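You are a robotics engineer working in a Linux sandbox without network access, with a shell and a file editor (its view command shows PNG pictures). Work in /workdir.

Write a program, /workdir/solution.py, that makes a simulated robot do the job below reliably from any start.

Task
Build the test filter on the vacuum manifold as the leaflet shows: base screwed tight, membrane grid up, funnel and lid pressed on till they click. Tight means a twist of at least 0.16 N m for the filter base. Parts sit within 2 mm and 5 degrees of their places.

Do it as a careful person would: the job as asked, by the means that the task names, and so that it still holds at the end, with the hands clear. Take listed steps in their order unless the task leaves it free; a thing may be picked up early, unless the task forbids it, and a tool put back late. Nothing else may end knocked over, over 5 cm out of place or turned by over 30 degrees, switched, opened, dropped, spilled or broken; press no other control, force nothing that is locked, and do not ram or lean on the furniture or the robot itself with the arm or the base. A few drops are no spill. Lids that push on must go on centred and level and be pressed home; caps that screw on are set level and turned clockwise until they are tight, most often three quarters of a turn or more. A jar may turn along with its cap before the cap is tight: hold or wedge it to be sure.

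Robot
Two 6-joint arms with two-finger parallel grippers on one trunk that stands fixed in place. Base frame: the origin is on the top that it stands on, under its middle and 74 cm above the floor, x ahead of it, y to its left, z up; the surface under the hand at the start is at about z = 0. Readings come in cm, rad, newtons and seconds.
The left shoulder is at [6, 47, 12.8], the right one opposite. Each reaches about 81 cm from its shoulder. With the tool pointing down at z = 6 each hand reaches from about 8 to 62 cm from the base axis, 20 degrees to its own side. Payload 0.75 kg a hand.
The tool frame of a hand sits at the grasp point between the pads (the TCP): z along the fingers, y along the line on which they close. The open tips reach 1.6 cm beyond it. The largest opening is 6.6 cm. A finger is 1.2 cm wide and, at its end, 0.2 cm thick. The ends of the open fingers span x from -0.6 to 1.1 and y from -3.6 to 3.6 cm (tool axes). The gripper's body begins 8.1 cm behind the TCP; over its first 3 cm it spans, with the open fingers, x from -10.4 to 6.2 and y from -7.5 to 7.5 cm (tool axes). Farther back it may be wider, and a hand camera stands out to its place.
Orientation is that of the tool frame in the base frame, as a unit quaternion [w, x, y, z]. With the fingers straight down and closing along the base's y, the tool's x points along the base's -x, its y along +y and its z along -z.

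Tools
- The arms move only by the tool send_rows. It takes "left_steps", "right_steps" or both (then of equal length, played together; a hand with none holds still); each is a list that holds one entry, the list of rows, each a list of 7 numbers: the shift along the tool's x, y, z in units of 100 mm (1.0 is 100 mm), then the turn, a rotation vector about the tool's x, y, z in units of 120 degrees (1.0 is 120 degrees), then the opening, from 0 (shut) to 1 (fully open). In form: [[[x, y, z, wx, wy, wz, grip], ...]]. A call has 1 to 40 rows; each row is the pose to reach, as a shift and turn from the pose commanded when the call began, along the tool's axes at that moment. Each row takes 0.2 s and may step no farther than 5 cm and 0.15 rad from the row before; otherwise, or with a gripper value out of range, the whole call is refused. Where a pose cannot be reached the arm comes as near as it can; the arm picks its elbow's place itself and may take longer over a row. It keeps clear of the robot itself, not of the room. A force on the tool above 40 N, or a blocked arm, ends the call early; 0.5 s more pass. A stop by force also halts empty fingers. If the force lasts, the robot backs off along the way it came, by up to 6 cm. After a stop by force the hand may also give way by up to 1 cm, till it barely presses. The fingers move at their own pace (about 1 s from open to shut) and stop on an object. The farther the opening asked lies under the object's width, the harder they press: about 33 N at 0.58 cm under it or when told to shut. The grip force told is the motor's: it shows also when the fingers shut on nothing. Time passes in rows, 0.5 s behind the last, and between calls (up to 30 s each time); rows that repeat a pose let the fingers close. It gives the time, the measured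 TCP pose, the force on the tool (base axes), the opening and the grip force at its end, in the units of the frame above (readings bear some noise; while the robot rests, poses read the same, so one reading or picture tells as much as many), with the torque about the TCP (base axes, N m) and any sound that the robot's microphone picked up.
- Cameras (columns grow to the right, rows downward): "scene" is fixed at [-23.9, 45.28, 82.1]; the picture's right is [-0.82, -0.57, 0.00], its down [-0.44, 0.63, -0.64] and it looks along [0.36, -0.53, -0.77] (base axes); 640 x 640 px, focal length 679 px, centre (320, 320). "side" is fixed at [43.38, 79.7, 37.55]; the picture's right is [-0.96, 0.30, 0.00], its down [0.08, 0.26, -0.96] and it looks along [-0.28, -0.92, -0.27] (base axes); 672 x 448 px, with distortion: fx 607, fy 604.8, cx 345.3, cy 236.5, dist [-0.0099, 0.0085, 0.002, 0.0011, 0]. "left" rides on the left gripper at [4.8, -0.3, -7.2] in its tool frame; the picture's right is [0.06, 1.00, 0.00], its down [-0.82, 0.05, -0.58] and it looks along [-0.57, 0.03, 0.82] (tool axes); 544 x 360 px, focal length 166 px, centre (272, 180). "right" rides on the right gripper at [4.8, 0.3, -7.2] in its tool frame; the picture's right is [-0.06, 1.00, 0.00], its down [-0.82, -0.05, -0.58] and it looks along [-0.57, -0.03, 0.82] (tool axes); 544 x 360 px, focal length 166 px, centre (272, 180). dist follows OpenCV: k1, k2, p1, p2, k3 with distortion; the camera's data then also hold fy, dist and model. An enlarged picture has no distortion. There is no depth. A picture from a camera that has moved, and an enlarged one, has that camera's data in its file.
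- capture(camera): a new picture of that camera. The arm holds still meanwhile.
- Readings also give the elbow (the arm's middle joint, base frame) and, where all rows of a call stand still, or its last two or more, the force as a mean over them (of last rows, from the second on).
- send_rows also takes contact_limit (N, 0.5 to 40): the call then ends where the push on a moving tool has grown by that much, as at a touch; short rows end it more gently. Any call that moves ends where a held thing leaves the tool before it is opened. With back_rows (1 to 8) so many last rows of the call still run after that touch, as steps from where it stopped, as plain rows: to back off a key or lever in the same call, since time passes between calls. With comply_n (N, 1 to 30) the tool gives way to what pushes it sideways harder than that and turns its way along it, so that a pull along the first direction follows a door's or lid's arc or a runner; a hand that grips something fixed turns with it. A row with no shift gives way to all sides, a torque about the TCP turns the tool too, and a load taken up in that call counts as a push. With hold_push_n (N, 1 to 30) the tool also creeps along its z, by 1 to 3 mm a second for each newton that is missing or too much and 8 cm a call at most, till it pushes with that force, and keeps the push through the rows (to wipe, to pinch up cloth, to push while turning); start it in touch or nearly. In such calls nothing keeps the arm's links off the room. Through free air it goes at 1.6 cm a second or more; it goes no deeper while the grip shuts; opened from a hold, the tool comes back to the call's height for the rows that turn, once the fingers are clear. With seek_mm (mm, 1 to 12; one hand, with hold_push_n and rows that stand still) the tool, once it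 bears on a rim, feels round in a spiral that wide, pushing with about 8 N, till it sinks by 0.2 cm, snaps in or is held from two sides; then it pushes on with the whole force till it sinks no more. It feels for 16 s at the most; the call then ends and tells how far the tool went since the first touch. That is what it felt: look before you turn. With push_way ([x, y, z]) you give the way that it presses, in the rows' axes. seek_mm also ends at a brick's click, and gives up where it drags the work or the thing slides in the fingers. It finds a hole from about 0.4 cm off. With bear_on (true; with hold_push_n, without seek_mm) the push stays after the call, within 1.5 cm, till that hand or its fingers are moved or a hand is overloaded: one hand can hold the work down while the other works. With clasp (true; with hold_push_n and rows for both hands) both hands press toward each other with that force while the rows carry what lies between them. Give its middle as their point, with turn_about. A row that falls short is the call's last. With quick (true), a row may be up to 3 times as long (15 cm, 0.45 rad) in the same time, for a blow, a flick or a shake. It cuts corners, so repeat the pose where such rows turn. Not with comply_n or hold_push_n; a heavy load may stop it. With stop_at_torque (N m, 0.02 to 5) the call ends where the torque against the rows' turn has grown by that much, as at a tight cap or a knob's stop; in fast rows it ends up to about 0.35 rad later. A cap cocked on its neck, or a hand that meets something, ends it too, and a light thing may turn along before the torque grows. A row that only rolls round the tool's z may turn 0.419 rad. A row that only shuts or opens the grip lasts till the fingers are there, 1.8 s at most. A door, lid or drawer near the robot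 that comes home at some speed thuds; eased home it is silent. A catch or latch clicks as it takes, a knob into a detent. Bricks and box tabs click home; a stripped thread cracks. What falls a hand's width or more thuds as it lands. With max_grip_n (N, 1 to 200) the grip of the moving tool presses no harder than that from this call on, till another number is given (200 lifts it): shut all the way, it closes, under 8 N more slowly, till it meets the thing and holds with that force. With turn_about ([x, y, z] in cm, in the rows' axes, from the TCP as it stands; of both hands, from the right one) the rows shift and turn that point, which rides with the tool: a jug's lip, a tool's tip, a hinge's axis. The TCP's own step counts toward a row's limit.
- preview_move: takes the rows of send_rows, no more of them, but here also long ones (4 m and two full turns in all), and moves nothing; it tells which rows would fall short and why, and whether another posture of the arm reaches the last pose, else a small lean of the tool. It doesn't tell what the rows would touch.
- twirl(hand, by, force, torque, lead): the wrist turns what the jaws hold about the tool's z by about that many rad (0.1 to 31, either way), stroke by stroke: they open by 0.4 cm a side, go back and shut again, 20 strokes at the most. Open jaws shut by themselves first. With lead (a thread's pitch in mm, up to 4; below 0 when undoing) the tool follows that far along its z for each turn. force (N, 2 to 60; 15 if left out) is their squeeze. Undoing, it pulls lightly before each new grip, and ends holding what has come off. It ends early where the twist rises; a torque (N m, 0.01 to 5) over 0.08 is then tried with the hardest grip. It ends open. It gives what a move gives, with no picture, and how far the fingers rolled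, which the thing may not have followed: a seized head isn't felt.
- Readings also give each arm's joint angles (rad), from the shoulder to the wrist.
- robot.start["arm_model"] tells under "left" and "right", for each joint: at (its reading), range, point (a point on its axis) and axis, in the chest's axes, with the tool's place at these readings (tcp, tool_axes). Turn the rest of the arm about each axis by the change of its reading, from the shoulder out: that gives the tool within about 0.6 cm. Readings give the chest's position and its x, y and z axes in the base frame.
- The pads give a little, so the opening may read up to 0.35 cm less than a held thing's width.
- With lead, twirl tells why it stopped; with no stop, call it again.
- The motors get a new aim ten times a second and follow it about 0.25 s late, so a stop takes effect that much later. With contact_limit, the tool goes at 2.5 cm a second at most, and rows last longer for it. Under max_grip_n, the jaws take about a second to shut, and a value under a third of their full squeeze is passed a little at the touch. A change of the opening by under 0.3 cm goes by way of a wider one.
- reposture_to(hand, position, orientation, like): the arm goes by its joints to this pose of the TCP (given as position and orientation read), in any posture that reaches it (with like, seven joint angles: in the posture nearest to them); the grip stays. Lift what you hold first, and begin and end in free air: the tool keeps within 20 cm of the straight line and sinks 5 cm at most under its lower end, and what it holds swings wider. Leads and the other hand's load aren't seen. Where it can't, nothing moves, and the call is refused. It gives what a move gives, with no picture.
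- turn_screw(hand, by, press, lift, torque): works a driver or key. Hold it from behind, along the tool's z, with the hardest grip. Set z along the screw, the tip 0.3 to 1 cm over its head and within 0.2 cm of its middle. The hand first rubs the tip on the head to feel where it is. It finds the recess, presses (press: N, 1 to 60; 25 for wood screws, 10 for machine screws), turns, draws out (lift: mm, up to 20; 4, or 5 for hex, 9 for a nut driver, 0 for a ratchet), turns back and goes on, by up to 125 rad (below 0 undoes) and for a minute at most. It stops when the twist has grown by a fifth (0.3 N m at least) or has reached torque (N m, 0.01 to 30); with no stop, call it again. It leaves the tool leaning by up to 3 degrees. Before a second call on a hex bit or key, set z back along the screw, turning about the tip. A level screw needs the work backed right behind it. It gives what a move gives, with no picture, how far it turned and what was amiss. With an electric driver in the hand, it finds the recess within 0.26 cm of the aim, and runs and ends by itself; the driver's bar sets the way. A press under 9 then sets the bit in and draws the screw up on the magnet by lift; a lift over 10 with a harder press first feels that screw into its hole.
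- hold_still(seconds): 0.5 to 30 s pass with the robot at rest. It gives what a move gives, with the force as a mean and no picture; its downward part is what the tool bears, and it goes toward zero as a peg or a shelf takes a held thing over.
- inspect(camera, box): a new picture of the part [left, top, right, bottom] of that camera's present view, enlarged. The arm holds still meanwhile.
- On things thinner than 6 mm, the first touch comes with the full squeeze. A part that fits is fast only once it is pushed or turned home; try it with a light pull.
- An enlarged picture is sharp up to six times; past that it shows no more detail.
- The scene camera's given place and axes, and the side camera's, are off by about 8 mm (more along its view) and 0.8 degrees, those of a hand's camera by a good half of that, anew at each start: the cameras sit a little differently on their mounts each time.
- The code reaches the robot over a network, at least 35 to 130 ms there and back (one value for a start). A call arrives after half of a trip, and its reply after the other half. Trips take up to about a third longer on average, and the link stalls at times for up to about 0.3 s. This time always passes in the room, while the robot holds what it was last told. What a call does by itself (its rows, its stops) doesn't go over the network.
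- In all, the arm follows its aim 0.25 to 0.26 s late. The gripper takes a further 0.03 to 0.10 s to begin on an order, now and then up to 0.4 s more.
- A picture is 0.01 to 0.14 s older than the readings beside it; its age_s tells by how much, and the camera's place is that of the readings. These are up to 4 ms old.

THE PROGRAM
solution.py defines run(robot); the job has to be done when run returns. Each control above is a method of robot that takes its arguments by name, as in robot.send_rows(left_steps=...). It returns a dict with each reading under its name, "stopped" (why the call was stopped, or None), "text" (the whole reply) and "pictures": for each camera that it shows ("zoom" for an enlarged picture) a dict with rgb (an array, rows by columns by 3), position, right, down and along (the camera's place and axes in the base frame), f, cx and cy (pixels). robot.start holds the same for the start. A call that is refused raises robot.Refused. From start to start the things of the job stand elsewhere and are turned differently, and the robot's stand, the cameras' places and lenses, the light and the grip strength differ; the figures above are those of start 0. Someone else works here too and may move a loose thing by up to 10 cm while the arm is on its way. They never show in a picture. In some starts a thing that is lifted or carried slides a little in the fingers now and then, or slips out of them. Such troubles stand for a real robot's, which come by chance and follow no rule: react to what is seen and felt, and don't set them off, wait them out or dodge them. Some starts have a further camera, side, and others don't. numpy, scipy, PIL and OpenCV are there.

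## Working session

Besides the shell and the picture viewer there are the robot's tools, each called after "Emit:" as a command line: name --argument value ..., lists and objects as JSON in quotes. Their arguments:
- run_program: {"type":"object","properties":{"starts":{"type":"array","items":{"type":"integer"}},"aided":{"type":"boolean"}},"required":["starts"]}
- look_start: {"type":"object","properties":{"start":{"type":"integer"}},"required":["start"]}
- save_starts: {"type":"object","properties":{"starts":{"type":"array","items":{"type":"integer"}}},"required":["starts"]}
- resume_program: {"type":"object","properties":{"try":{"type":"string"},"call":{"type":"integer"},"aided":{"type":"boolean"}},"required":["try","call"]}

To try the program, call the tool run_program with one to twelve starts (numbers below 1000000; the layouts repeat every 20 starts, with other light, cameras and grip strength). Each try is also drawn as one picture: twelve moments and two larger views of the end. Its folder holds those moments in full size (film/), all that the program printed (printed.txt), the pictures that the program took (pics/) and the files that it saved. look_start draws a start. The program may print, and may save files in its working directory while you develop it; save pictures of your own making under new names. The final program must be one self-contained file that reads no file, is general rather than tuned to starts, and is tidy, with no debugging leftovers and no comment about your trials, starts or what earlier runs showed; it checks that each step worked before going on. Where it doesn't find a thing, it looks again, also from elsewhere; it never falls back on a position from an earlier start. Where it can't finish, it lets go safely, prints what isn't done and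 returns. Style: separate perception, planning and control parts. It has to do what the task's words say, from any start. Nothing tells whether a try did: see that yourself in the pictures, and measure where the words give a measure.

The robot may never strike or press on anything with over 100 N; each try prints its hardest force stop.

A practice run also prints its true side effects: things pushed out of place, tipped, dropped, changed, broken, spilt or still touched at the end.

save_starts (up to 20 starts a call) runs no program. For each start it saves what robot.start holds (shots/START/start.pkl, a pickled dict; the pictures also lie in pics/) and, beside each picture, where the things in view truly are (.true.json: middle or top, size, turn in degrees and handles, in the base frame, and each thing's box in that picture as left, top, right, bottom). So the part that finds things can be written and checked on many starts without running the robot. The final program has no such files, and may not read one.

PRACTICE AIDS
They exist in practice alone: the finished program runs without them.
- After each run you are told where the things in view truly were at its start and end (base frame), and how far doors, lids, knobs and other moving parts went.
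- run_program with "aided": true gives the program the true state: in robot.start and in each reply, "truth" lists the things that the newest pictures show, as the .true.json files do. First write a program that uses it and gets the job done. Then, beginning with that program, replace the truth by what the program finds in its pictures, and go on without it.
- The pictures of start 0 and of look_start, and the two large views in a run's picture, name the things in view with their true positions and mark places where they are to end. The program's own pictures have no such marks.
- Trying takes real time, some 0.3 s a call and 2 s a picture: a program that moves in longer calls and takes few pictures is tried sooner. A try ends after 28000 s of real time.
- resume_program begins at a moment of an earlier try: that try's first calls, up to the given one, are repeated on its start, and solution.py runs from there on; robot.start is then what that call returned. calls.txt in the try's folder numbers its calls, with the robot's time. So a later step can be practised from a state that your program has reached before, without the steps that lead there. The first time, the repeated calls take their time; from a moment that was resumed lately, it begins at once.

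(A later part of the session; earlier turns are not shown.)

```bash
cd /workdir; cat hooks.py dev.py
```

```text
import sys; sys.path.insert(0,'/workdir')
import dev; dev.hook(globals())
"""dev-only hooks: logs every call and saves every fit with an overlay"""
import pickle, cv2, numpy as np, os, sys, time
np.set_printoptions(precision=2, suppress=True, linewidth=170)
OUT=open('log.txt','a'); N=[0]; CALL=[0]; TRUTH={}
def pr(*a): print(f'[{CALL[0]}]',*a,file=OUT,flush=True)
def tr(part):
    t=TRUTH.get(part.name.split()[-1]); return '' if t is None else f"T{t['centre'][:2]} z{t['foot_top_z'][0]} tilt{t['tilt']} yaw{t['yaw']}"
KEYS=('position','orientation','ft_force','mean force','ft_torque','width','grip_force','joint angles','elbow')
class Spy:
    def __init__(s,r): s._r=r; s.start=r.start; s.Refused=r.Refused; s._t(r.start)
    def _t(s,r):
        for t in r.get('truth') or []: TRUTH[t['name'].split()[-1]]=t
    def __getattr__(s,n):
        def f(**k):
            r=getattr(s._r,n)(**k); CALL[0]+=1; s._t(r)
            ex=[l for l in r['text'].split('\n') if not l.startswith(('time','chest','left joints','right joints','every row','stops so far','stopped')) and not l.split(':')[0].endswith(KEYS)]
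            o={a:b for a,b in k.items() if 'steps' not in a and a not in('contact_limit','push_way')}
            if n=='preview_move':
                if ex: pr('preview',ex[0][22:100])
            elif n in('inspect','capture'):
                if 'heard' in r['text']: pr(n,[l for l in ex if 'heard' in l])
            else:
                h='left' if 'left_steps' in k or k.get('hand')=='left' else 'right'
                if ex or r['stopped'] or o: pr('CALL',n if n!='send_rows' else '',o or '',('STOP '+r['stopped']) if r['stopped'] else '',[e[:120] for e in ex] or '',*[r.get(f'{h}_{x}','') for x in('position','ft_force','ft_torque','width')])
                else: pr('      .',h[0],len(k[h+'_steps'][0]),*[r.get(f'{h}_{x}','') for x in('position','ft_force','ft_torque','width')])
            return r
        return f
def hook(G):
    fit=G['fit_shape']
    def fit_shape(view,shape,guess,shift,tilt,search=0.0,hidden=None,**k):
        F=fit(view,shape,guess,shift,tilt,search,hidden,**k); N[0]+=1; fr=sys._getframe(1); part=fr.f_locals.get('part')
        what=part.name.split()[-1] if part else fr.f_code.co_name.split('_')[-1]
        name=f'f{N[0]:03d}_{what}_{fr.f_back.f_code.co_name}'; img=cv2.resize(view.rgb[:,:,::-1],None,fx=2,fy=2,interpolation=cv2.INTER_CUBIC)
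        cs=shape(G['apply'](G['inverse'](F.pose),view.camera[:3,3]))
        for c in cs:
            U=view.project(G['apply'](F.pose,c.points)); H=view.sample(hidden,U) if hidden is not None else 0*U[:,0]
            for u,h in zip(U,H):
                if np.all(abs(u)<1e4): cv2.circle(img,tuple(int(x) for x in np.round(((u+0.5)*2-0.5)*16)),24,(255,255,0) if h>.5 else (0,0,255),-1,cv2.LINE_AA,4)
        cv2.putText(img,f'{F.support:.2f} {F.count}',(5,60),0,1,(0,255,255),2); cv2.imwrite(name+'.jpg',img,[cv2.IMWRITE_JPEG_QUALITY,80])
        arm=fr.f_locals.get('self')
        pickle.dump(dict(pic=view.picture,bench=view.bench,camera=view.camera,guess=guess,pose=F.pose,hidden=None if hidden is None else np.packbits(hidden>.5),args=(shift,tilt,search),truth=dict(TRUTH),call=CALL[0],support=F.support,tool=getattr(arm,'pose',None),hand=getattr(arm,'hand',None),width=getattr(arm,'width',None)),open(name+'.pk','wb'))
        pr('  ',name,f'sup {F.support:.2f} n {F.count}','pos',F.pose[:3,3],'d',F.pose[:3,3]-guess[:3,3],'tilt',np.degrees(G['turn_between'](G['UP'],F.pose[:3,2]))[:2].round(1),tr(part) if part else '')
        return F
    G['fit_shape']=fit_shape
    init=G['View'].__init__
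    def vinit(s,picture,bench,camera=None): init(s,picture,bench,camera); s.picture=picture; s.bench=bench
    G['View'].__init__=vinit
    def wrap(cls,name,after=None,before=None):
        f=getattr(G.get(cls),name,None)
        if f is None: return
        def g(s,*a,**k):
            c=CALL[0]
            if before: before(s,*a,**k)
            try: r=f(s,*a,**k)
            except G['Trouble'] as t:
                if not getattr(t,'seen',0): t.seen=1; pr('!!!',name,t)
                raise
            if after: after(s,r,CALL[0]-c,*a,**k)
            return r
        setattr(G[cls],name,g)
    deg=lambda P:np.degrees(P[:2,2]).round(1)
    wrap('Arm','settle',lambda s,r,n,goal,*a,**k:pr('   settle',n,'err mm',(G['offset'](goal,s.pose)[:3]*10).round(1),'deg %.1f'%np.degrees(np.linalg.norm(G['offset'](goal,s.pose)[3:]))))
    cur=[None]
    def begin(s,p): cur[0]=p; pr('=====',p.name,tr(p))
    wrap('Job','install',before=begin)
    wrap('Job','go_over',lambda s,r,n,arm,part,spot,*a:pr('over',arm.hand,spot,r and 'yaw %.0f lean %.0f'%(np.degrees(r[0]),np.degrees(G['lean'](r[1]))),n,'calls'))
    wrap('Job','measure_hold',lambda s,r,n,*a,**k:pr('   hold',G['inverse'](s.load.hold)[:3,3],deg(G['inverse'](s.load.hold)),s.load.arm.width))
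    wrap('Job','misfit',lambda s,r,n,*a:pr('misfit',r[:3,3],deg(r),tr(s.load.part)))
    wrap('Job','placed',lambda s,r,n,m:pr('PLACED',m[:3,3],deg(m),'snaps',s.link.snaps,tr(cur[0])))
    wrap('Bench','note_parts',lambda s,r,n,*a:pr('seen',{p.name.split()[-1]:x[:2].round(1).tolist() for p,x in r.items()}))
    for n in('put_down','set_on','recover','grasp','release','prepare','finish'): wrap('Job',n,before=lambda s,*a,n=n,**k:pr(n))
    run=G['run']
    def run2(robot):
        t=time.time(); c=time.process_time()
        try: run(Spy(robot))
        finally: pr('END real %.0f cpu %.0f'%(time.time()-t,time.process_time()-c))
    G['run']=run2
```

```bash
cd /workdir; ls runs | tail -30 | tr '\n' ' '; for s in 11 0 3; do echo "--- $s"; W=200 ./lg runs/018_start$s | head -40; done
```

```text
011_start20 012_start0 012_start14 012_start3 012_start7 013_start0 013_start14 013_start3 013_start7 014_start14 015_start14 016_start14 017_start0 017_start10 017_start14 017_start2 017_start3 017_start7 018_start0 018_start10 018_start11 018_start14 018_start2 018_start3 018_start4 018_start5 018_start6 018_start7 018_start8 018_start9 --- 11
[11] ===== filter base T[33.1, -4.1] z0.0 tilt0 yaw162.0
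[18] !!! install it has been moved
[30] ===== filter base T[33.1, -4.1] z0.0 tilt0 yaw162.0
[65] put_down
[154] CALL twirl {'hand': 'left', 'by': 14.0, 'force': 15, 'torque': 0.25, 'lead': np.float64(2.0)}  ['fingers rolled: 7.016', 'strokes: 5'] [16.91, 3.7, 9.6] [0.6, -0.1, 1.9] [0.1, -0.01, -0.02] 6.59
[188] CALL twirl {'hand': 'left', 'by': 14.0, 'force': 15, 'torque': 0.25, 'lead': np.float64(2.0)}  ['fingers rolled: 10.14', 'strokes: 5'] [16.77, 3.75, 10.22] [0.1, -1.2, 3.0] [0.23, 0.0, -0.02] 6.
[222] CALL twirl {'hand': 'left', 'by': 14.0, 'force': 15, 'torque': 0.25, 'lead': np.float64(2.0)} STOP the twist at the wrist rose to the torque asked for ['fingers rolled: 1.833', 'strokes: 3'] [17
[236] PLACED [0.08 0.01 0.17] [ 0.1 -0.4] snaps 0 T[18.0, 5.0] z7.5 tilt0 yaw-142.0
[236] ===== support disc T[2.9, 24.9] z0.0 tilt0 yaw-144.0
[299] PLACED [0.02 0.03 0.18] [-0.5  3.7] snaps 0 T[18.0, 5.0] z10.7 tilt0 yaw-43.0
[299] ===== membrane ring T[15.5, -18.4] z0.0 tilt0 yaw-47.0
[323] put_down
[414] PLACED [-0.02 -0.01  0.1 ] [0.  0.4] snaps 0 T[18.0, 4.9] z11.1 tilt0 yaw8.0
[414] ===== filter funnel T[3.4, 12.0] z0.0 tilt0 yaw160.0
[473] CALL  {'hold_push_n': 3}  ['heard: snap'] [16.86, 4.15, 17.18] [2.2, -5.9, 6.6] [0.17, 0.02, 0.02] 5.67
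[489] PLACED [0.07 0.03 0.35] [ 0.5 -0.4] snaps 1 T[18.0, 5.0] z10.7 tilt0 yaw-131.0
[489] !!! install it does not sit right
[489] ===== filter funnel T[18.0, 5.0] z10.7 tilt0 yaw-131.0
[528] PLACED [0.1  0.04 0.21] [ 0.6 -0.5] snaps 1 T[18.0, 5.0] z10.7 tilt0 yaw-131.0
[528] ===== vented lid T[17.8, 36.9] z0.0 tilt0 yaw104.0
[589] CALL  {'hold_push_n': 10}  ['heard: snap'] [16.91, 4.23, 20.7] [3.3, -3.7, 12.0] [0.46, 0.01, 0.06] 1.64
[597] PLACED [ 0.09 -0.1   0.04] [ 0.1 -0.8] snaps 2 T[18.0, 5.0] z17.5 tilt0 yaw158.0
[599] END real 719 cpu 24
--- 0
[11] ===== filter base T[28.6, -19.3] z0.0 tilt0 yaw140.0
[19] !!! grasp it is not seen clearly
[30] ===== filter base T[34.1, -24.4] z0.0 tilt0 yaw145.0
[85] CALL twirl {'hand': 'right', 'by': 14.0, 'force': 15, 'torque': 0.25, 'lead': np.float64(2.0)}  ['fingers rolled: 4.503', 'strokes: 4'] [17.61, -4.38, 10.22] [-0.1, -0.2, 1.2] [-0.22, 0.16, -0.02
[119] CALL twirl {'hand': 'right', 'by': 14.0, 'force': 15, 'torque': 0.25, 'lead': np.float64(2.0)}  ['fingers rolled: 6.685', 'strokes: 4'] [17.55, -4.7, 10.61] [1.7, 5.4, 1.9] [-0.24, 0.02, 0.04] 6
[154] CALL twirl {'hand': 'right', 'by': 14.0, 'force': 15, 'torque': 0.25, 'lead': np.float64(2.0)}  ['fingers rolled: 4.573', 'strokes: 4'] [17.59, -4.41, 10.3] [-1.3, -4.2, 0.5] [0.07, -0.06, 0.01]
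[187] CALL twirl {'hand': 'right', 'by': 14.0, 'force': 15, 'torque': 0.25, 'lead': np.float64(2.0)} STOP the twist at the wrist rose to the torque asked for ['fingers rolled: 2.67', 'strokes: 4'] [17
[201] PLACED [ 0.05 -0.02  0.12] [ 0.  -0.5] snaps 0 T[18.0, -5.0] z7.5 tilt0 yaw106.0
[201] ===== support disc T[31.2, 22.0] z0.0 tilt0 yaw89.0
[232] put_down
[333] !!! set_on it has not entered its seat
[334] ===== support disc T[18.0, -5.1] z11.1 tilt1 yaw-56.0
[365] !!! set_on it has not entered its seat
[366] ===== support disc T[18.2, -5.1] z11.1 tilt2 yaw-57.0
[399] !!! set_on it has not entered its seat
[400] ===== support disc T[18.2, -5.0] z11.0 tilt2 yaw-57.0
[441] !!! set_on it has not entered its seat
[442] ===== support disc T[18.1, -5.2] z10.9 tilt4 yaw-56.0
[486] !!! set_on it has not entered its seat
[487] ===== support disc T[17.9, -5.4] z10.9 tilt4 yaw-56.0
[487] put_down
[593] !!! set_on it has not entered its seat
[594] ===== support disc T[18.0, -4.9] z11.0 tilt3 yaw-57.0
[640] !!! set_on it has not entered its seat
[641] ===== support disc T[18.1, -4.8] z10.9 tilt3 yaw-57.0
[649] !!! measure_hold it is not in the fingers as it was
[650] ===== support disc T[18.1, -4.7] z11.8 tilt2 yaw-57.0
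[683] !!! set_on it has not entered its seat
[684] ===== support disc T[18.2, -5.0] z11.1 tilt2 yaw-57.0
[717] !!! set_on it has not entered its seat
[718] ===== support disc T[18.2, -5.1] z11.0 tilt3 yaw-56.0
[758] !!! set_on it has not entered its seat
[759] ===== support disc T[18.2, -5.0] z11.0 tilt3 yaw-57.0
[795] !!! set_on it has not entered its seat
[796] put_down
[813] END real 1016 cpu 23
--- 3
[11] ===== filter base T[29.6, -10.3] z0.0 tilt0 yaw-116.0
[45] put_down
[76] !!! grasp it is not seen clearly
[86] ===== filter base T[32.2, -8.3] z0.0 tilt0 yaw-113.0
[121] put_down
[227] CALL twirl {'hand': 'left', 'by': 14.0, 'force': 15, 'torque': 0.25, 'lead': np.float64(2.0)}  ['fingers rolled: 4.416', 'strokes: 5'] [18.33, 5.61, 8.64] [-0.3, 2.2, -1.0] [-0.26, -0.03, 0.01] 
[263] CALL twirl {'hand': 'left', 'by': 14.0, 'force': 15, 'torque': 0.25, 'lead': np.float64(2.0)}  ['fingers rolled: 5.637', 'strokes: 5'] [18.64, 5.65, 7.99] [1.3, -2.9, 4.0] [0.25, 0.12, 0.04] 6.6
[298] CALL twirl {'hand': 'left', 'by': 14.0, 'force': 15, 'torque': 0.25, 'lead': np.float64(2.0)} STOP the force on the tool changed by as much as was asked; the commanded pose is now the measured o
[331] CALL twirl {'hand': 'left', 'by': 14.0, 'force': 15, 'torque': 0.25, 'lead': np.float64(2.0)} STOP the twist at the wrist rose to the torque asked for ['fingers rolled: 0.07', 'strokes: 2'] [18.
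[345] PLACED [ 0.06 -0.02  0.14] [ 0.  -0.7] snaps 0 T[18.0, 5.0] z7.5 tilt0 yaw-45.0
[345] ===== support disc T[30.8, 11.8] z0.0 tilt0 yaw0.0
[419] !!! set_on it has not entered its seat
[420] ===== support disc T[18.0, 4.9] z10.9 tilt1 yaw53.0
[467] !!! set_on it has not entered its seat
[468] ===== support disc T[17.9, 5.0] z11.0 tilt0 yaw53.0
[504] !!! set_on it has not entered its seat
[505] ===== support disc T[18.0, 4.8] z11.0 tilt0 yaw53.0
[547] !!! set_on it has not entered its seat
[548] ===== support disc T[18.0, 4.6] z11.0 tilt1 yaw54.0
[579] !!! set_on it has not entered its seat
[580] ===== support disc T[18.0, 4.9] z10.9 tilt1 yaw54.0
[614] !!! set_on it has not entered its seat
[615] ===== support disc T[18.0, 5.0] z10.9 tilt1 yaw54.0
[651] !!! set_on it has not entered its seat
[652] ===== support disc T[18.0, 4.6] z11.0 tilt1 yaw54.0
[704] CALL   STOP stopped in row 1 (left hand): the held thing left the tool; the commanded pose is now the measured one  [20.78, 5.39, 13.81] [-2.3, 7.5, -4.1] [-0.23, -0.1, 0.0] 0.0
[704] !!! settle stopped in row 1 (left hand): the held thing left the tool; the commanded pose is now the measured one
[716] ===== support disc T[20.3, 4.5] z11.1 tilt0 yaw51.0
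[728] !!! install it is not to be had where it was seen
[742] ===== support disc T[20.3, 4.5] z11.1 tilt0 yaw51.0
[763] !!! install it is not to be had where it was seen
[776] ===== support disc T[20.3, 4.5] z11.1 tilt0 yaw51.0
[789] !!! install it is not to be had where it was seen
[800] ===== support disc T[20.3, 4.5] z11.1 tilt0 yaw51.0
[826] !!! install it has been moved
[839] END real 1018 cpu 39
```

```bash
cd /workdir; awk -F'[][]' '$2>=60 && $2<=190' runs/018_start11/log.txt | cut -c1-200 | head -190
```

```text
[60]       . r 3 [32.9, -3.96, 2.59] [-6.4, -10.6, -0.4] [0.19, -0.08, 0.02] 5.53
[61]       . r 2 [32.86, -4.01, 2.98] [-5.5, -8.6, -2.1] [0.28, -0.07, -0.01] 5.53
[62]       . r 2 [32.81, -4.03, 3.41] [1.5, 2.5, -2.5] [-0.17, 0.03, 0.04] 5.53
[63]       . r 1 [32.72, -4.07, 3.59] [-0.1, 0.4, -7.2] [0.13, -0.13, -0.02] 5.53
[64]       . r 1 [32.81, -3.98, 4.47] [3.8, 4.5, -3.1] [-0.08, 0.13, -0.02] 5.53
[64]    settle 4 err mm [-0.9 -0.2 -1.2] deg 0.8
[65]    f009_base_measure_hold sup 0.93 n 128 pos [32.8  -3.95  1.81] d [-0.03  0.03 -0.01] tilt [-0.2 -1.3] T[33.0, -4.1] z1.9 tilt1 yaw162.0
[65]    hold [-0.15 -0.    2.69] [ 0.5 -0. ] 5.53
[65] put_down
[67]       . r 6 [29.35, -0.13, 7.4] [-7.0, -14.2, -3.0] [0.28, -0.03, -0.01] 5.53
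[67] over right [29.  0.  0.] yaw 64 lean 1 2 calls
[68]    f010_base_measure_hold sup 0.93 n 128 pos [29.32  0.07  4.73] d [-0.14 -0.01  0.01] tilt [ 2.1 -1.4] T[29.6, -0.2] z4.8 tilt1 yaw168.0
[68]    hold [-0.17 -0.01  2.71] [0.7 0.1] 5.53
[69]       . r 2 [29.2, -0.09, 6.54] [-5.7, -13.1, -1.6] [0.06, -0.06, 0.05] 5.53
[70]       . r 2 [29.14, 0.09, 5.9] [2.3, 3.5, 3.6] [-0.26, 0.09, 0.04] 5.53
[71]       . r 2 [28.96, 0.04, 5.02] [2.0, 2.4, 3.0] [-0.25, 0.05, 0.02] 5.53
[72]       . r 2 [28.9, -0.1, 4.07] [2.2, 2.6, 4.1] [-0.21, 0.17, 0.01] 5.53
[73]       . r 1 [28.89, -0.15, 3.6] [1.5, 3.3, 3.5] [-0.21, 0.16, 0.01] 5.53
[73]    settle 5 err mm [-0.5 -0.3  0.9] deg 0.5
[74] CALL  {'hold_push_n': 2}   [28.88, -0.07, 2.61] [1.7, 2.7, 5.0] [-0.16, 0.12, 0.01] 5.53
[74] release
[75]       . r 3 [28.88, -0.1, 2.53] [-0.1, -0.5, 2.7] [-0.14, 0.11, -0.04] 6.58
[76]       . r 1 [28.78, -0.18, 2.49] [-2.4, -4.6, -0.5] [0.21, -0.18, 0.03] 6.58
[77]       . r 1 [28.72, -0.32, 2.66] [-4.9, -11.0, -2.6] [0.23, -0.18, 0.0] 6.58
[78]       . r 1 [28.85, -0.14, 3.06] [-4.5, -9.7, -2.5] [0.26, -0.07, 0.0] 6.58
[79]       . r 1 [28.87, -0.15, 3.31] [-4.1, -8.2, -3.7] [0.26, -0.06, 0.0] 6.58
[80]       . r 1 [28.89, -0.11, 3.37] [2.8, 6.0, -2.2] [-0.19, 0.1, 0.03] 6.58
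[81]       . r 1 [28.83, -0.2, 3.38] [0.3, 1.4, -5.2] [0.26, -0.15, 0.0] 6.58
[82]       . r 1 [28.83, -0.2, 3.71] [4.2, 7.6, -3.3] [-0.08, 0.02, 0.02] 6.58
[83]       . r 1 [28.91, 0.04, 4.48] [5.5, 12.3, -1.7] [-0.22, 0.08, -0.01] 6.58
[84]       . r 1 [28.9, -0.02, 4.84] [4.3, 8.2, -3.6] [0.25, -0.08, 0.0] 6.58
[85]       . r 1 [28.85, -0.14, 5.38] [3.8, 8.4, -3.7] [0.29, -0.1, 0.0] 6.58
[86]       . r 1 [28.77, -0.27, 5.64] [-0.4, -1.4, -6.1] [0.27, -0.1, 0.0] 6.58
[87]       . r 1 [28.84, -0.18, 6.13] [-0.2, -2.5, -6.0] [0.28, -0.05, -0.02] 6.58
[87]    settle 12 err mm [-0.4 -0.8 -4.5] deg 0.4
[88] seen {'base': [26.8, -1.6], 'ring': [14.0, -20.0], 'funnel': [2.4, 9.6], 'disc': [1.6, 22.0]}
[89]       . l 3 [20.79, 42.18, 29.8] [0.0, 0.3, -0.2] [0.02, 0.01, 0.06] 6.62
[91]       . r 18 [20.73, -42.63, 29.95] [0.6, 2.0, -6.5] [0.02, -0.3, -0.05] 6.58
[93]       . l 18 [28.91, -0.07, 11.45] [1.6, -1.1, 3.4] [0.2, 0.05, -0.02] 6.62
[93] over left [29.  0.  0.] yaw -64 lean 0 4 calls
[94] seen {'base': [28.2, -1.2]}
[95]    f011_base_pick_up sup 0.88 n 147 pos [28.06 -1.49  0.19] d [-0.19 -0.24  0.19] tilt [-3.5  0.9] T[29.0, -0.2] z0.0 tilt0 yaw167.0
[95] grasp
[96]       . l 5 [28.29, -0.79, 6.99] [1.9, -3.7, 2.4] [0.21, 0.04, 0.0] 6.62
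[97]    f012_base_aim sup 0.90 n 152 pos [28.24 -1.24  0.21] d [0.18 0.25 0.01] tilt [-3.7  1.4] T[29.0, -0.2] z0.0 tilt0 yaw167.0
[98]       . l 1 [28.29, -0.88, 6.82] [0.1, -1.5, 3.5] [0.25, 0.05, -0.02] 6.62
[99]       . l 1 [28.34, -0.93, 6.47] [1.1, -2.2, 2.9] [0.24, 0.02, 0.03] 6.62
[99]    settle 2 err mm [-0.7 -1.3  3.7] deg 0.4
[100]    f013_base_aim sup 0.90 n 152 pos [28.34 -1.19  0.21] d [0.09 0.05 0.  ] tilt [-3.7  1.5] T[29.0, -0.2] z0.0 tilt0 yaw167.0
[101]       . l 1 [28.41, -0.83, 5.99] [0.8, -1.1, 3.2] [0.23, 0.08, -0.04] 6.62
[102]       . l 1 [28.53, -0.82, 5.46] [0.3, -1.3, 3.9] [0.23, 0.09, 0.01] 6.62
[103]       . l 1 [28.57, -0.89, 4.93] [0.0, -1.1, 2.9] [0.22, 0.06, -0.03] 6.62
[104]       . l 1 [28.52, -0.73, 4.42] [1.4, -2.1, 4.0] [0.22, 0.05, 0.0] 6.62
[105]       . l 1 [28.52, -0.68, 4.12] [0.4, 0.1, 2.9] [0.19, 0.12, 0.01] 6.62
[105]    settle 5 err mm [0.2 1.  0.2] deg 0.2
[106]    f014_base_aim sup 0.83 n 137 pos [28.37 -1.05  0.26] d [0.03 0.14 0.05] tilt [-3.9  1.4] T[29.0, -0.2] z0.0 tilt0 yaw167.0
[107]       . l 1 [28.5, -0.7, 4.03] [-1.9, 4.4, 3.2] [0.12, 0.09, 0.01] 6.62
[107]    settle 1 err mm [ 0.4  0.8 -1.3] deg 0.5
[108]    f015_base_aim sup 0.87 n 145 pos [28.36 -1.01  0.26] d [-0.    0.04 -0.  ] tilt [-3.7  1.4] T[29.0, -0.2] z0.0 tilt0 yaw167.0
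[109]       . l 1 [28.5, -0.94, 3.63] [0.2, -2.2, 2.3] [0.21, 0.03, -0.01] 6.62
[110]       . l 1 [28.43, -0.84, 3.26] [2.3, -1.2, 3.6] [0.16, 0.14, 0.0] 6.62
[111]       . l 1 [28.43, -0.8, 2.91] [1.1, -1.3, 3.5] [0.16, 0.14, -0.03] 6.62
[111]    settle 3 err mm [-0.3 -0.4  0.1] deg 0.2
[112]    f016_base_aim sup 0.86 n 132 pos [28.4  -0.95  0.22] d [ 0.03  0.06 -0.04] tilt [-3.6  1.4] T[29.0, -0.2] z0.0 tilt0 yaw167.0
[113]       . l 3 [28.41, -0.82, 2.87] [-0.4, 1.2, 5.2] [0.06, -0.03, 0.04] 5.49
[114]       . l 2 [28.26, -0.5, 2.89] [-3.5, 8.7, -2.2] [-0.17, -0.14, -0.02] 5.49
[115]       . l 2 [28.36, -0.72, 3.85] [-3.7, 7.7, -2.8] [-0.16, -0.16, -0.01] 5.49
[116]       . l 1 [28.33, -0.75, 3.8] [6.0, -10.6, -1.3] [0.2, 0.04, -0.08] 5.49
[117]       . l 1 [28.26, -0.69, 4.11] [0.7, -0.4, -5.2] [-0.14, -0.11, -0.03] 5.49
[118]       . l 1 [28.31, -0.76, 4.45] [0.6, -2.3, -6.0] [-0.21, -0.08, 0.01] 5.49
[119]       . l 1 [28.42, -0.92, 4.94] [4.9, -9.5, -2.1] [0.14, 0.13, 0.01] 5.49
[119]    settle 6 err mm [ 0.1 -1.   0.7] deg 0.5
[120]    f017_base_measure_hold sup 0.90 n 122 pos [28.41 -1.04  2.29] d [ 0.02 -0.01  0.  ] tilt [-3.5  1.8] T[29.1, -0.3] z2.0 tilt0 yaw167.0
[120]    hold [-0.1   0.01  2.66] [0.1 0.3] 5.49
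[120] set_on
[122]       . l 17 [16.64, 3.92, 15.36] [3.7, -12.0, -0.4] [0.16, 0.13, -0.02] 5.49
[123]    f018_manifold_measure_seat sup 1.00 n 95 pos [16.51  3.18  0.12] d [ 0.41  0.18 -0.11] tilt [-3.5  1.5] 
[124]    f019_base_measure_hold sup 0.95 n 126 pos [16.69  3.7  12.71] d [ 0.   -0.01  0.  ] tilt [-4.3  1.1] T[17.8, 4.7] z12.4 tilt1 yaw-129.0
[124]    hold [-0.09  0.01  2.66] [0.2 0.3] 5.49
[125]    f020_manifold_measure_seat sup 1.00 n 93 pos [16.53  3.18  0.15] d [0.02 0.   0.03] tilt [-3.4  1.5] 
[126]       . l 1 [16.68, 3.95, 15.36] [1.9, -5.6, -2.3] [-0.23, -0.06, 0.01] 5.49
[127]       . l 1 [16.82, 4.14, 15.36] [1.0, -7.3, -0.7] [-0.11, -0.1, 0.03] 5.49
[128]       . l 1 [16.85, 4.16, 15.37] [-0.9, 0.3, -1.9] [-0.05, -0.07, 0.04] 5.49
[129]       . l 1 [16.94, 3.98, 15.38] [1.2, -4.6, 2.2] [0.21, -0.02, 0.04] 5.49
[130]       . l 1 [16.9, 4.05, 15.25] [-0.2, -2.6, 3.1] [0.24, 0.01, 0.02] 5.49
[131]       . l 1 [16.94, 4.0, 14.92] [0.9, 0.0, 2.8] [0.24, 0.15, -0.01] 5.49
[132]       . l 1 [16.93, 4.03, 14.46] [0.7, -0.4, 2.9] [0.22, 0.05, -0.02] 5.49
[133]       . l 1 [16.94, 4.1, 13.97] [0.4, 0.0, 3.4] [0.17, 0.07, 0.0] 5.49
[134]       . l 1 [16.83, 4.03, 13.41] [0.8, -0.3, 2.8] [0.21, 0.04, -0.04] 5.49
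[135]       . l 1 [16.81, 4.05, 12.9] [0.4, -1.0, 3.6] [0.18, 0.07, -0.05] 5.49
[135]    settle 10 err mm [-0.6  0.2  1.6] deg 0.1
[136]    f021_base_measure_hold sup 0.95 n 123 pos [16.84  3.93 10.22] d [ 0.02  0.02 -0.02] tilt [-3.5  1.4] T[17.9, 4.9] z10.0 tilt0 yaw-129.0
[136]    hold [-0.11  0.01  2.67] [0.3 0.4] 5.49
[137]    f022_manifold_measure_seat sup 1.00 n 85 pos [16.62  3.35  0.1 ] d [ 0.09  0.17 -0.05] tilt [-3.3  1.5] 
[138]       . l 1 [16.83, 4.0, 12.43] [0.6, -1.0, 3.1] [0.18, 0.03, 0.0] 5.49
[139]       . l 1 [16.74, 3.98, 12.08] [-0.8, -1.0, 3.5] [0.19, 0.0, -0.01] 5.49
[140]       . l 1 [16.79, 4.01, 11.88] [-0.2, 0.4, 2.4] [0.19, 0.13, -0.01] 5.49
[141]       . l 1 [16.77, 4.05, 11.81] [-0.4, -1.6, 2.9] [0.21, 0.12, 0.02] 5.49
[142]       . l 1 [16.9, 4.07, 11.82] [-0.8, 0.3, 0.0] [-0.08, 0.01, 0.03] 5.49
[142]    settle 5 err mm [ 0.3  0.1 -1.3] deg 0.3
[143]    f023_base_measure_hold sup 0.95 n 123 pos [16.92  3.92  9.15] d [ 0.   -0.02 -0.01] tilt [-3.2  1.7] T[18.0, 4.9] z8.9 tilt1 yaw-129.0
[143]    hold [-0.11  0.01  2.67] [0.3 0.4] 5.49
[144]    f024_manifold_measure_seat sup 1.00 n 82 pos [16.67  3.37  0.12] d [0.04 0.02 0.01] tilt [-3.3  1.6] 
[145]       . l 1 [16.97, 4.07, 11.79] [-0.7, -0.7, 2.5] [0.22, 0.09, 0.0] 5.49
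[146]       . l 1 [16.98, 4.08, 11.72] [1.5, -1.3, 3.1] [0.22, 0.11, 0.01] 5.49
[147]       . l 1 [16.97, 3.97, 11.48] [0.4, -1.0, 2.7] [0.24, -0.03, -0.03] 5.49
[148]       . l 1 [16.94, 4.06, 11.23] [0.8, -2.3, 3.3] [0.25, 0.0, 0.0] 5.49
[148]    settle 4 err mm [0.5 0.4 0.2] deg 0.1
[149]    f025_base_measure_hold sup 0.95 n 125 pos [16.92  3.94  8.58] d [-0.04  0.01  0.01] tilt [-3.2  1.7] T[18.0, 4.9] z8.3 tilt1 yaw-129.0
[149]    hold [-0.11  0.01  2.66] [0.3 0.3] 5.49
[150]    f026_manifold_measure_seat sup 1.00 n 80 pos [16.69  3.41  0.12] d [0.02 0.05 0.  ] tilt [-3.3  1.5] 
[150] misfit [ 0.03 -0.    0.98] [-0.  -0.2] T[18.0, 4.9] z8.3 tilt1 yaw-129.0
[151] CALL  {'hold_push_n': 3}   [16.95, 4.17, 10.94] [-0.2, 5.3, -1.8] [-0.41, -0.13, 0.05] 5.5
[152]    f027_base_measure_hold sup 0.92 n 121 pos [16.95  4.02  8.31] d [-0.01 -0.03  0.03] tilt [-3.4  1.8] T[18.0, 5.0] z8.1 tilt0 yaw-129.0
[152]    hold [-0.1   0.    2.63] [0.3 0.6] 5.5
[153]    f028_manifold_measure_seat sup 1.00 n 79 pos [16.72  3.44  0.11] d [ 0.03  0.03 -0.01] tilt [-3.3  1.5] 
[153] misfit [ 0.11 -0.02  0.72] [ 0.2 -0.3] T[18.0, 5.0] z8.1 tilt0 yaw-129.0
[154] CALL twirl {'hand': 'left', 'by': 14.0, 'force': 15, 'torque': 0.25, 'lead': np.float64(2.0)}  ['fingers rolled: 7.016', 'strokes: 5'] [16.91, 3.7, 9.6] [0.6, -0.1, 1.9] [0.1, -0.01, -0.02] 6.59
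[154] release
[155]       . l 3 [16.9, 3.71, 9.57] [0.8, -0.2, 2.9] [0.08, -0.02, -0.02] 6.59
[156]       . l 1 [16.83, 3.82, 9.56] [-0.8, 4.7, -1.1] [-0.19, -0.1, -0.01] 6.59
[157]       . l 1 [16.85, 3.77, 9.95] [-1.5, 7.7, -1.8] [-0.21, -0.09, 0.0] 6.59
[158]       . l 1 [16.85, 3.7, 10.39] [-0.5, 7.3, -2.6] [-0.22, -0.06, -0.03] 6.59
[159]       . l 1 [16.84, 3.68, 10.46] [-1.5, 5.3, -4.5] [-0.22, -0.13, -0.02] 6.59
[160]       . l 1 [16.81, 3.76, 10.49] [0.2, 1.8, -5.3] [-0.24, -0.08, 0.02] 6.59
[161]       . l 1 [16.87, 3.74, 10.74] [-0.5, -1.3, -5.4] [-0.24, -0.09, 0.05] 6.59
[162]       . l 1 [16.89, 3.74, 11.28] [0.1, -2.4, -4.2] [-0.06, 0.0, 0.02] 6.59
[163]       . l 1 [16.92, 3.67, 11.7] [0.3, -0.7, -6.0] [-0.22, -0.01, 0.04] 6.59
[164]       . l 1 [16.93, 3.64, 12.32] [1.6, -6.6, -0.9] [0.24, 0.11, 0.0] 6.59
[165]       . l 1 [16.88, 3.79, 12.77] [0.8, -2.9, -4.4] [-0.22, 0.04, 0.01] 6.59
[166]       . l 1 [16.9, 3.75, 13.45] [-0.3, 1.2, -5.5] [-0.18, 0.01, 0.0] 6.59
[166]    settle 11 err mm [ 0.   0.4 -1.7] deg 0.1
[167]       . l 38 [17.38, 4.23, 14.87] [4.2, -11.8, 1.3] [0.21, 0.06, -0.05] 6.59
[168]    f029_manifold_measure_seat sup 0.76 n 108 pos [16.56  3.21  0.16] d [-0.16 -0.23  0.05] tilt [-3.5  1.5] 
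[169]    f030_base_find_on_stack sup 0.92 n 155 pos [16.79  3.76  8.18] d [0.03 0.09 0.53] tilt [-3.7  1.7] T[18.0, 5.0] z7.9 tilt0 yaw-171.0
[169] grasp
[170]    f031_base_aim sup 0.91 n 153 pos [16.78  3.76  8.19] d [-0.    0.    0.01] tilt [-3.6  1.7] T[18.0, 5.0] z7.9 tilt0 yaw-171.0
[171]       . l 1 [17.09, 4.23, 14.92] [4.2, -11.2, 1.6] [0.17, 0.07, -0.04] 6.59
[172]       . l 1 [17.07, 4.18, 14.63] [3.0, -8.9, 1.7] [0.21, 0.11, -0.03] 6.59
[173]       . l 1 [17.04, 4.19, 14.46] [2.8, -8.2, 2.1] [0.22, 0.12, 0.01] 6.59
[173]    settle 3 err mm [0.5 0.1 3.8] deg 0.5
[174]    f032_base_aim sup 0.91 n 154 pos [16.78  3.79  8.17] d [-0.    0.04 -0.01] tilt [-3.6  1.8] T[18.0, 5.0] z7.9 tilt0 yaw-171.0
[175]       . l 1 [16.9, 4.21, 14.11] [2.8, -7.5, 2.1] [0.22, 0.03, -0.03] 6.59
[176]       . l 1 [16.9, 4.13, 13.79] [1.3, -6.2, 3.2] [0.25, 0.02, -0.01] 6.59
[177]       . l 1 [16.9, 4.14, 13.63] [1.4, -3.2, 3.3] [0.16, 0.09, -0.03] 6.59
[178]       . l 1 [16.95, 4.21, 13.44] [0.6, -1.3, 3.5] [0.26, 0.02, 0.01] 6.59
[179]       . l 1 [17.03, 4.24, 13.0] [-0.7, 2.6, 2.1] [-0.02, 0.01, 0.01] 6.59
[180]       . l 1 [17.01, 4.23, 12.56] [1.1, -1.2, 2.8] [0.22, 0.06, -0.01] 6.59
[181]       . l 1 [17.01, 4.23, 12.21] [0.3, -1.7, 4.2] [0.2, 0.1, -0.03] 6.59
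[181]    settle 7 err mm [0.3 0.4 1.4] deg 0.1
[182]    f033_base_aim sup 0.93 n 157 pos [16.87  3.92  8.13] d [ 0.09  0.13 -0.04] tilt [-3.6  1.7] T[18.0, 5.0] z7.9 tilt0 yaw-171.0
[183]       . l 1 [17.04, 4.19, 11.74] [0.3, -1.6, 4.4] [0.19, 0.05, 0.01] 6.59
[184]       . l 1 [17.03, 4.2, 11.27] [0.0, -0.7, 2.9] [0.18, 0.07, -0.03] 6.59
[185]       . l 1 [17.03, 4.15, 10.84] [1.3, -1.4, 3.6] [0.2, 0.06, -0.02] 6.59
[185]    settle 3 err mm [ 0.4 -0.3  0.6] deg 0.1
[186]    f034_base_aim sup 0.93 n 143 pos [16.93  4.02  8.1 ] d [ 0.06  0.1  -0.04] tilt [-3.6  1.7] T[18.0, 5.0] z7.9 tilt0 yaw-171.0
[187]       . l 3 [17.02, 4.17, 10.66] [0.5, -1.1, 7.3] [0.44, -0.05, -0.02] 5.47
[188] CALL twirl {'hand': 'left', 'by': 14.0, 'force': 15, 'torque': 0.25, 'lead': np.float64(2.0)}  ['fingers rolled: 10.14', 'strokes: 5'] [16.77, 3.75, 10.22] [0.1, -1.2, 3.0] [0.23, 0.0, -0.02] 6.
[188] release
[189]       . l 3 [16.76, 3.76, 10.19] [0.2, -1.5, 3.6] [0.19, -0.03, 0.03] 6.6
[190]       . l 1 [16.7, 4.0, 10.22] [-1.6, 6.2, -2.1] [-0.21, -0.11, 0.03] 6.6
```

```bash
cd /workdir; awk -F'[][]' '$2>=298 && $2<=400' runs/018_start0/log.txt | grep -aE "misfit|hold |CALL|settle|!!!|measure_hold" | cut -c1-170 | head -80
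```

```text
[302]    settle 3 err mm [ 1.4  0.5 -2.3] deg 0.7
[303]    f058_disc_measure_hold sup 0.87 n 46 pos [7.12 9.35 1.69] d [-0.08  0.   -0.09] tilt [1.3 0.8] T[7.6, 8.5] z1.7 tilt1 yaw31.0
[303]    hold [ 0.13 -0.01  1.88] [0.4 0.3] 4.0
[307]    f060_disc_measure_hold sup 0.63 n 33 pos [17.18 -4.83 14.4 ] d [-0.02 -0.01  0.02] tilt [2.8 1. ] T[17.6, -5.4] z14.4 tilt1 yaw-56.0
[307]    hold [ 0.15 -0.02  1.84] [0.3 0.2] 4.0
[317]    settle 9 err mm [-0.6 -0.3  0.6] deg 0.2
[318]    f062_disc_measure_hold sup 0.57 n 30 pos [17.41 -4.54 12.1 ] d [ 0.    0.   -0.01] tilt [2.  0.8] T[17.8, -5.1] z12.2 tilt1 yaw-56.0
[318]    hold [0.17 0.01 1.82] [-0.   0.4] 4.0
[321]    settle 2 err mm [ 0.3 -0.3  0.8] deg 0.3
[322]    f064_disc_measure_hold sup 0.63 n 33 pos [17.45 -4.53 11.38] d [-0.05  0.02  0.02] tilt [2.1 0.6] T[17.9, -5.1] z11.4 tilt1 yaw-56.0
[322]    hold [ 0.22 -0.01  1.77] [0.1 0.4] 4.0
[328]    settle 5 err mm [0.3 0.1 3.3] deg 0.5
[329]    f066_disc_measure_hold sup 0.42 n 22 pos [17.33 -4.44 11.27] d [-0.18  0.01  0.12] tilt [ 2.5 -0.8] T[18.0, -5.0] z11.1 tilt1 yaw-57.0
[329]    hold [ 0.41 -0.    1.59] [0.9 0.6] 4.03
[330] misfit [0.06 0.13 0.66] [-0.3  1.2] T[18.0, -5.0] z11.1 tilt1 yaw-57.0
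[331] CALL  {'hold_push_n': 3}   [17.71, -4.6, 12.92] [1.0, 1.0, 14.7] [-0.68, 0.25, -0.04] 3.99
[332]    f068_disc_measure_hold sup 0.58 n 31 pos [17.25 -4.52 11.38] d [-0.05  0.    0.05] tilt [ 2.3 -1.2] T[18.0, -5.1] z11.1 tilt1 yaw-56.0
[332]    hold [0.46 0.02 1.52] [1.3 0.4] 3.99
[333] misfit [-0.03  0.23  0.75] [-0.1  1.5] T[18.0, -5.1] z11.1 tilt1 yaw-56.0
[333] !!! set_on it has not entered its seat
[335]    f070_disc_measure_hold sup 0.64 n 34 pos [17.24 -4.52 11.38] d [-0.01 -0.02 -0.02] tilt [ 2.2 -1.4] T[18.0, -5.1] z11.1 tilt1 yaw-56.0
[335]    hold [0.46 0.03 1.52] [1.5 0.5] 3.99
[336] misfit [-0.03  0.22  0.74] [-0.1  1.7] T[18.0, -5.1] z11.1 tilt1 yaw-56.0
[340]    settle 4 err mm [ 0.1  0.3 -3.7] deg 0.5
[341]    f072_disc_measure_hold sup 0.64 n 34 pos [17.25 -4.48 12.22] d [0.01 0.02 0.  ] tilt [ 2.  -1.3] T[18.0, -5.1] z12.0 tilt1 yaw-56.0
[341]    hold [0.44 0.03 1.54] [1.6 0.4] 3.99
[345]    settle 3 err mm [-0.5  0.6  1.7] deg 0.3
[346]    f074_disc_measure_hold sup 0.64 n 34 pos [17.45 -4.43 12.16] d [-0.    0.01 -0.05] tilt [2.5 0.1] T[18.2, -5.0] z11.9 tilt1 yaw-56.0
[346]    hold [0.45 0.03 1.54] [1.6 0. ] 3.99
[354]    settle 7 err mm [ 0.  -0.5  1. ] deg 0.1
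[355]    f076_disc_measure_hold sup 0.66 n 35 pos [17.5  -4.56 11.34] d [-0.03 -0.   -0.04] tilt [2.1 0.2] T[18.2, -5.1] z11.1 tilt2 yaw-56.0
[355]    hold [0.44 0.03 1.55] [1.8 0.2] 3.99
[360]    settle 4 err mm [ 0.8 -0.1  5.5] deg 0.7
[361]    f078_disc_measure_hold sup 0.64 n 34 pos [17.52 -4.5  11.34] d [-0.03 -0.01 -0.04] tilt [ 2.6 -0.1] T[18.2, -5.1] z11.1 tilt2 yaw-57.0
[361]    hold [0.44 0.02 1.54] [2.  0.3] 4.02
[362] misfit [-0.02 -0.06  0.72] [-0.5  0.4] T[18.2, -5.1] z11.1 tilt2 yaw-57.0
[363] CALL  {'hold_push_n': 3}   [18.05, -4.59, 12.91] [-1.8, -7.1, 9.1] [-0.15, -0.1, 0.0] 4.01
[364]    f080_disc_measure_hold sup 0.64 n 34 pos [17.54 -4.51 11.32] d [-0.03 -0.01 -0.07] tilt [ 2.1 -0.2] T[18.2, -5.1] z11.1 tilt2 yaw-57.0
[364]    hold [0.42 0.03 1.58] [2.2 0.4] 4.01
[365] misfit [-0.01 -0.07  0.68] [0.  0.5] T[18.2, -5.1] z11.1 tilt2 yaw-57.0
[365] !!! set_on it has not entered its seat
[367]    f082_disc_measure_hold sup 0.66 n 35 pos [17.54 -4.52 11.32] d [-0.04 -0.02 -0.02] tilt [ 2.1 -0.4] T[18.2, -5.1] z11.1 tilt2 yaw-57.0
[367]    hold [0.42 0.03 1.57] [2.4 0.4] 4.04
[368] misfit [-0.02 -0.07  0.68] [-0.   0.8] T[18.2, -5.1] z11.1 tilt2 yaw-57.0
[375]    settle 7 err mm [-0.2  1.1 -2. ] deg 0.3
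[376]    f084_disc_measure_hold sup 0.66 n 35 pos [17.53 -4.43 12.3 ] d [ 0.01 -0.01 -0.03] tilt [ 2.3 -0.2] T[18.2, -5.0] z12.0 tilt2 yaw-57.0
[376]    hold [0.41 0.02 1.58] [ 2.4 -0.2] 3.99
[381]    settle 4 err mm [-0.5 -0.4  1.5] deg 0.4
[382]    f086_disc_measure_hold sup 0.64 n 34 pos [17.47 -4.52 12.1 ] d [-0.02 -0.01 -0.08] tilt [2.4 0.3] T[18.2, -5.1] z11.8 tilt2 yaw-57.0
[382]    hold [ 0.41 -0.    1.58] [ 2.4 -0.1] 3.99
[388]    settle 5 err mm [0.4 0.3 1.1] deg 0.7
[389]    f088_disc_measure_hold sup 0.66 n 35 pos [17.54 -4.39 11.35] d [-0.02  0.03 -0.03] tilt [ 3.1 -0.1] T[18.2, -5.0] z11.1 tilt2 yaw-57.0
[389]    hold [0.4  0.02 1.59] [ 2.6 -0.3] 3.99
[394]    settle 4 err mm [1.  0.5 5. ] deg 0.7
[395]    f090_disc_measure_hold sup 0.64 n 34 pos [17.56 -4.4  11.25] d [-0.01 -0.01 -0.08] tilt [ 2.7 -0.4] T[18.2, -5.0] z11.0 tilt2 yaw-57.0
[395]    hold [0.38 0.01 1.63] [ 2.9 -0.3] 3.99
[396] misfit [ 0.07 -0.1   0.63] [-0.6  0.7] T[18.2, -5.0] z11.0 tilt2 yaw-57.0
[397] CALL  {'hold_push_n': 3}   [18.04, -4.48, 12.9] [-1.0, -6.2, 7.6] [0.03, -0.19, 0.05] 3.99
[398]    f092_disc_measure_hold sup 0.70 n 37 pos [17.56 -4.37 11.24] d [-0.02  0.03 -0.05] tilt [ 2.7 -0.5] T[18.2, -5.0] z11.0 tilt2 yaw-57.0
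[398]    hold [0.38 0.03 1.63] [ 3.1 -0.4] 3.99
[399] misfit [ 0.08 -0.11  0.63] [-0.6  0.8] T[18.2, -5.0] z11.0 tilt2 yaw-57.0
[399] !!! set_on it has not entered its seat
```

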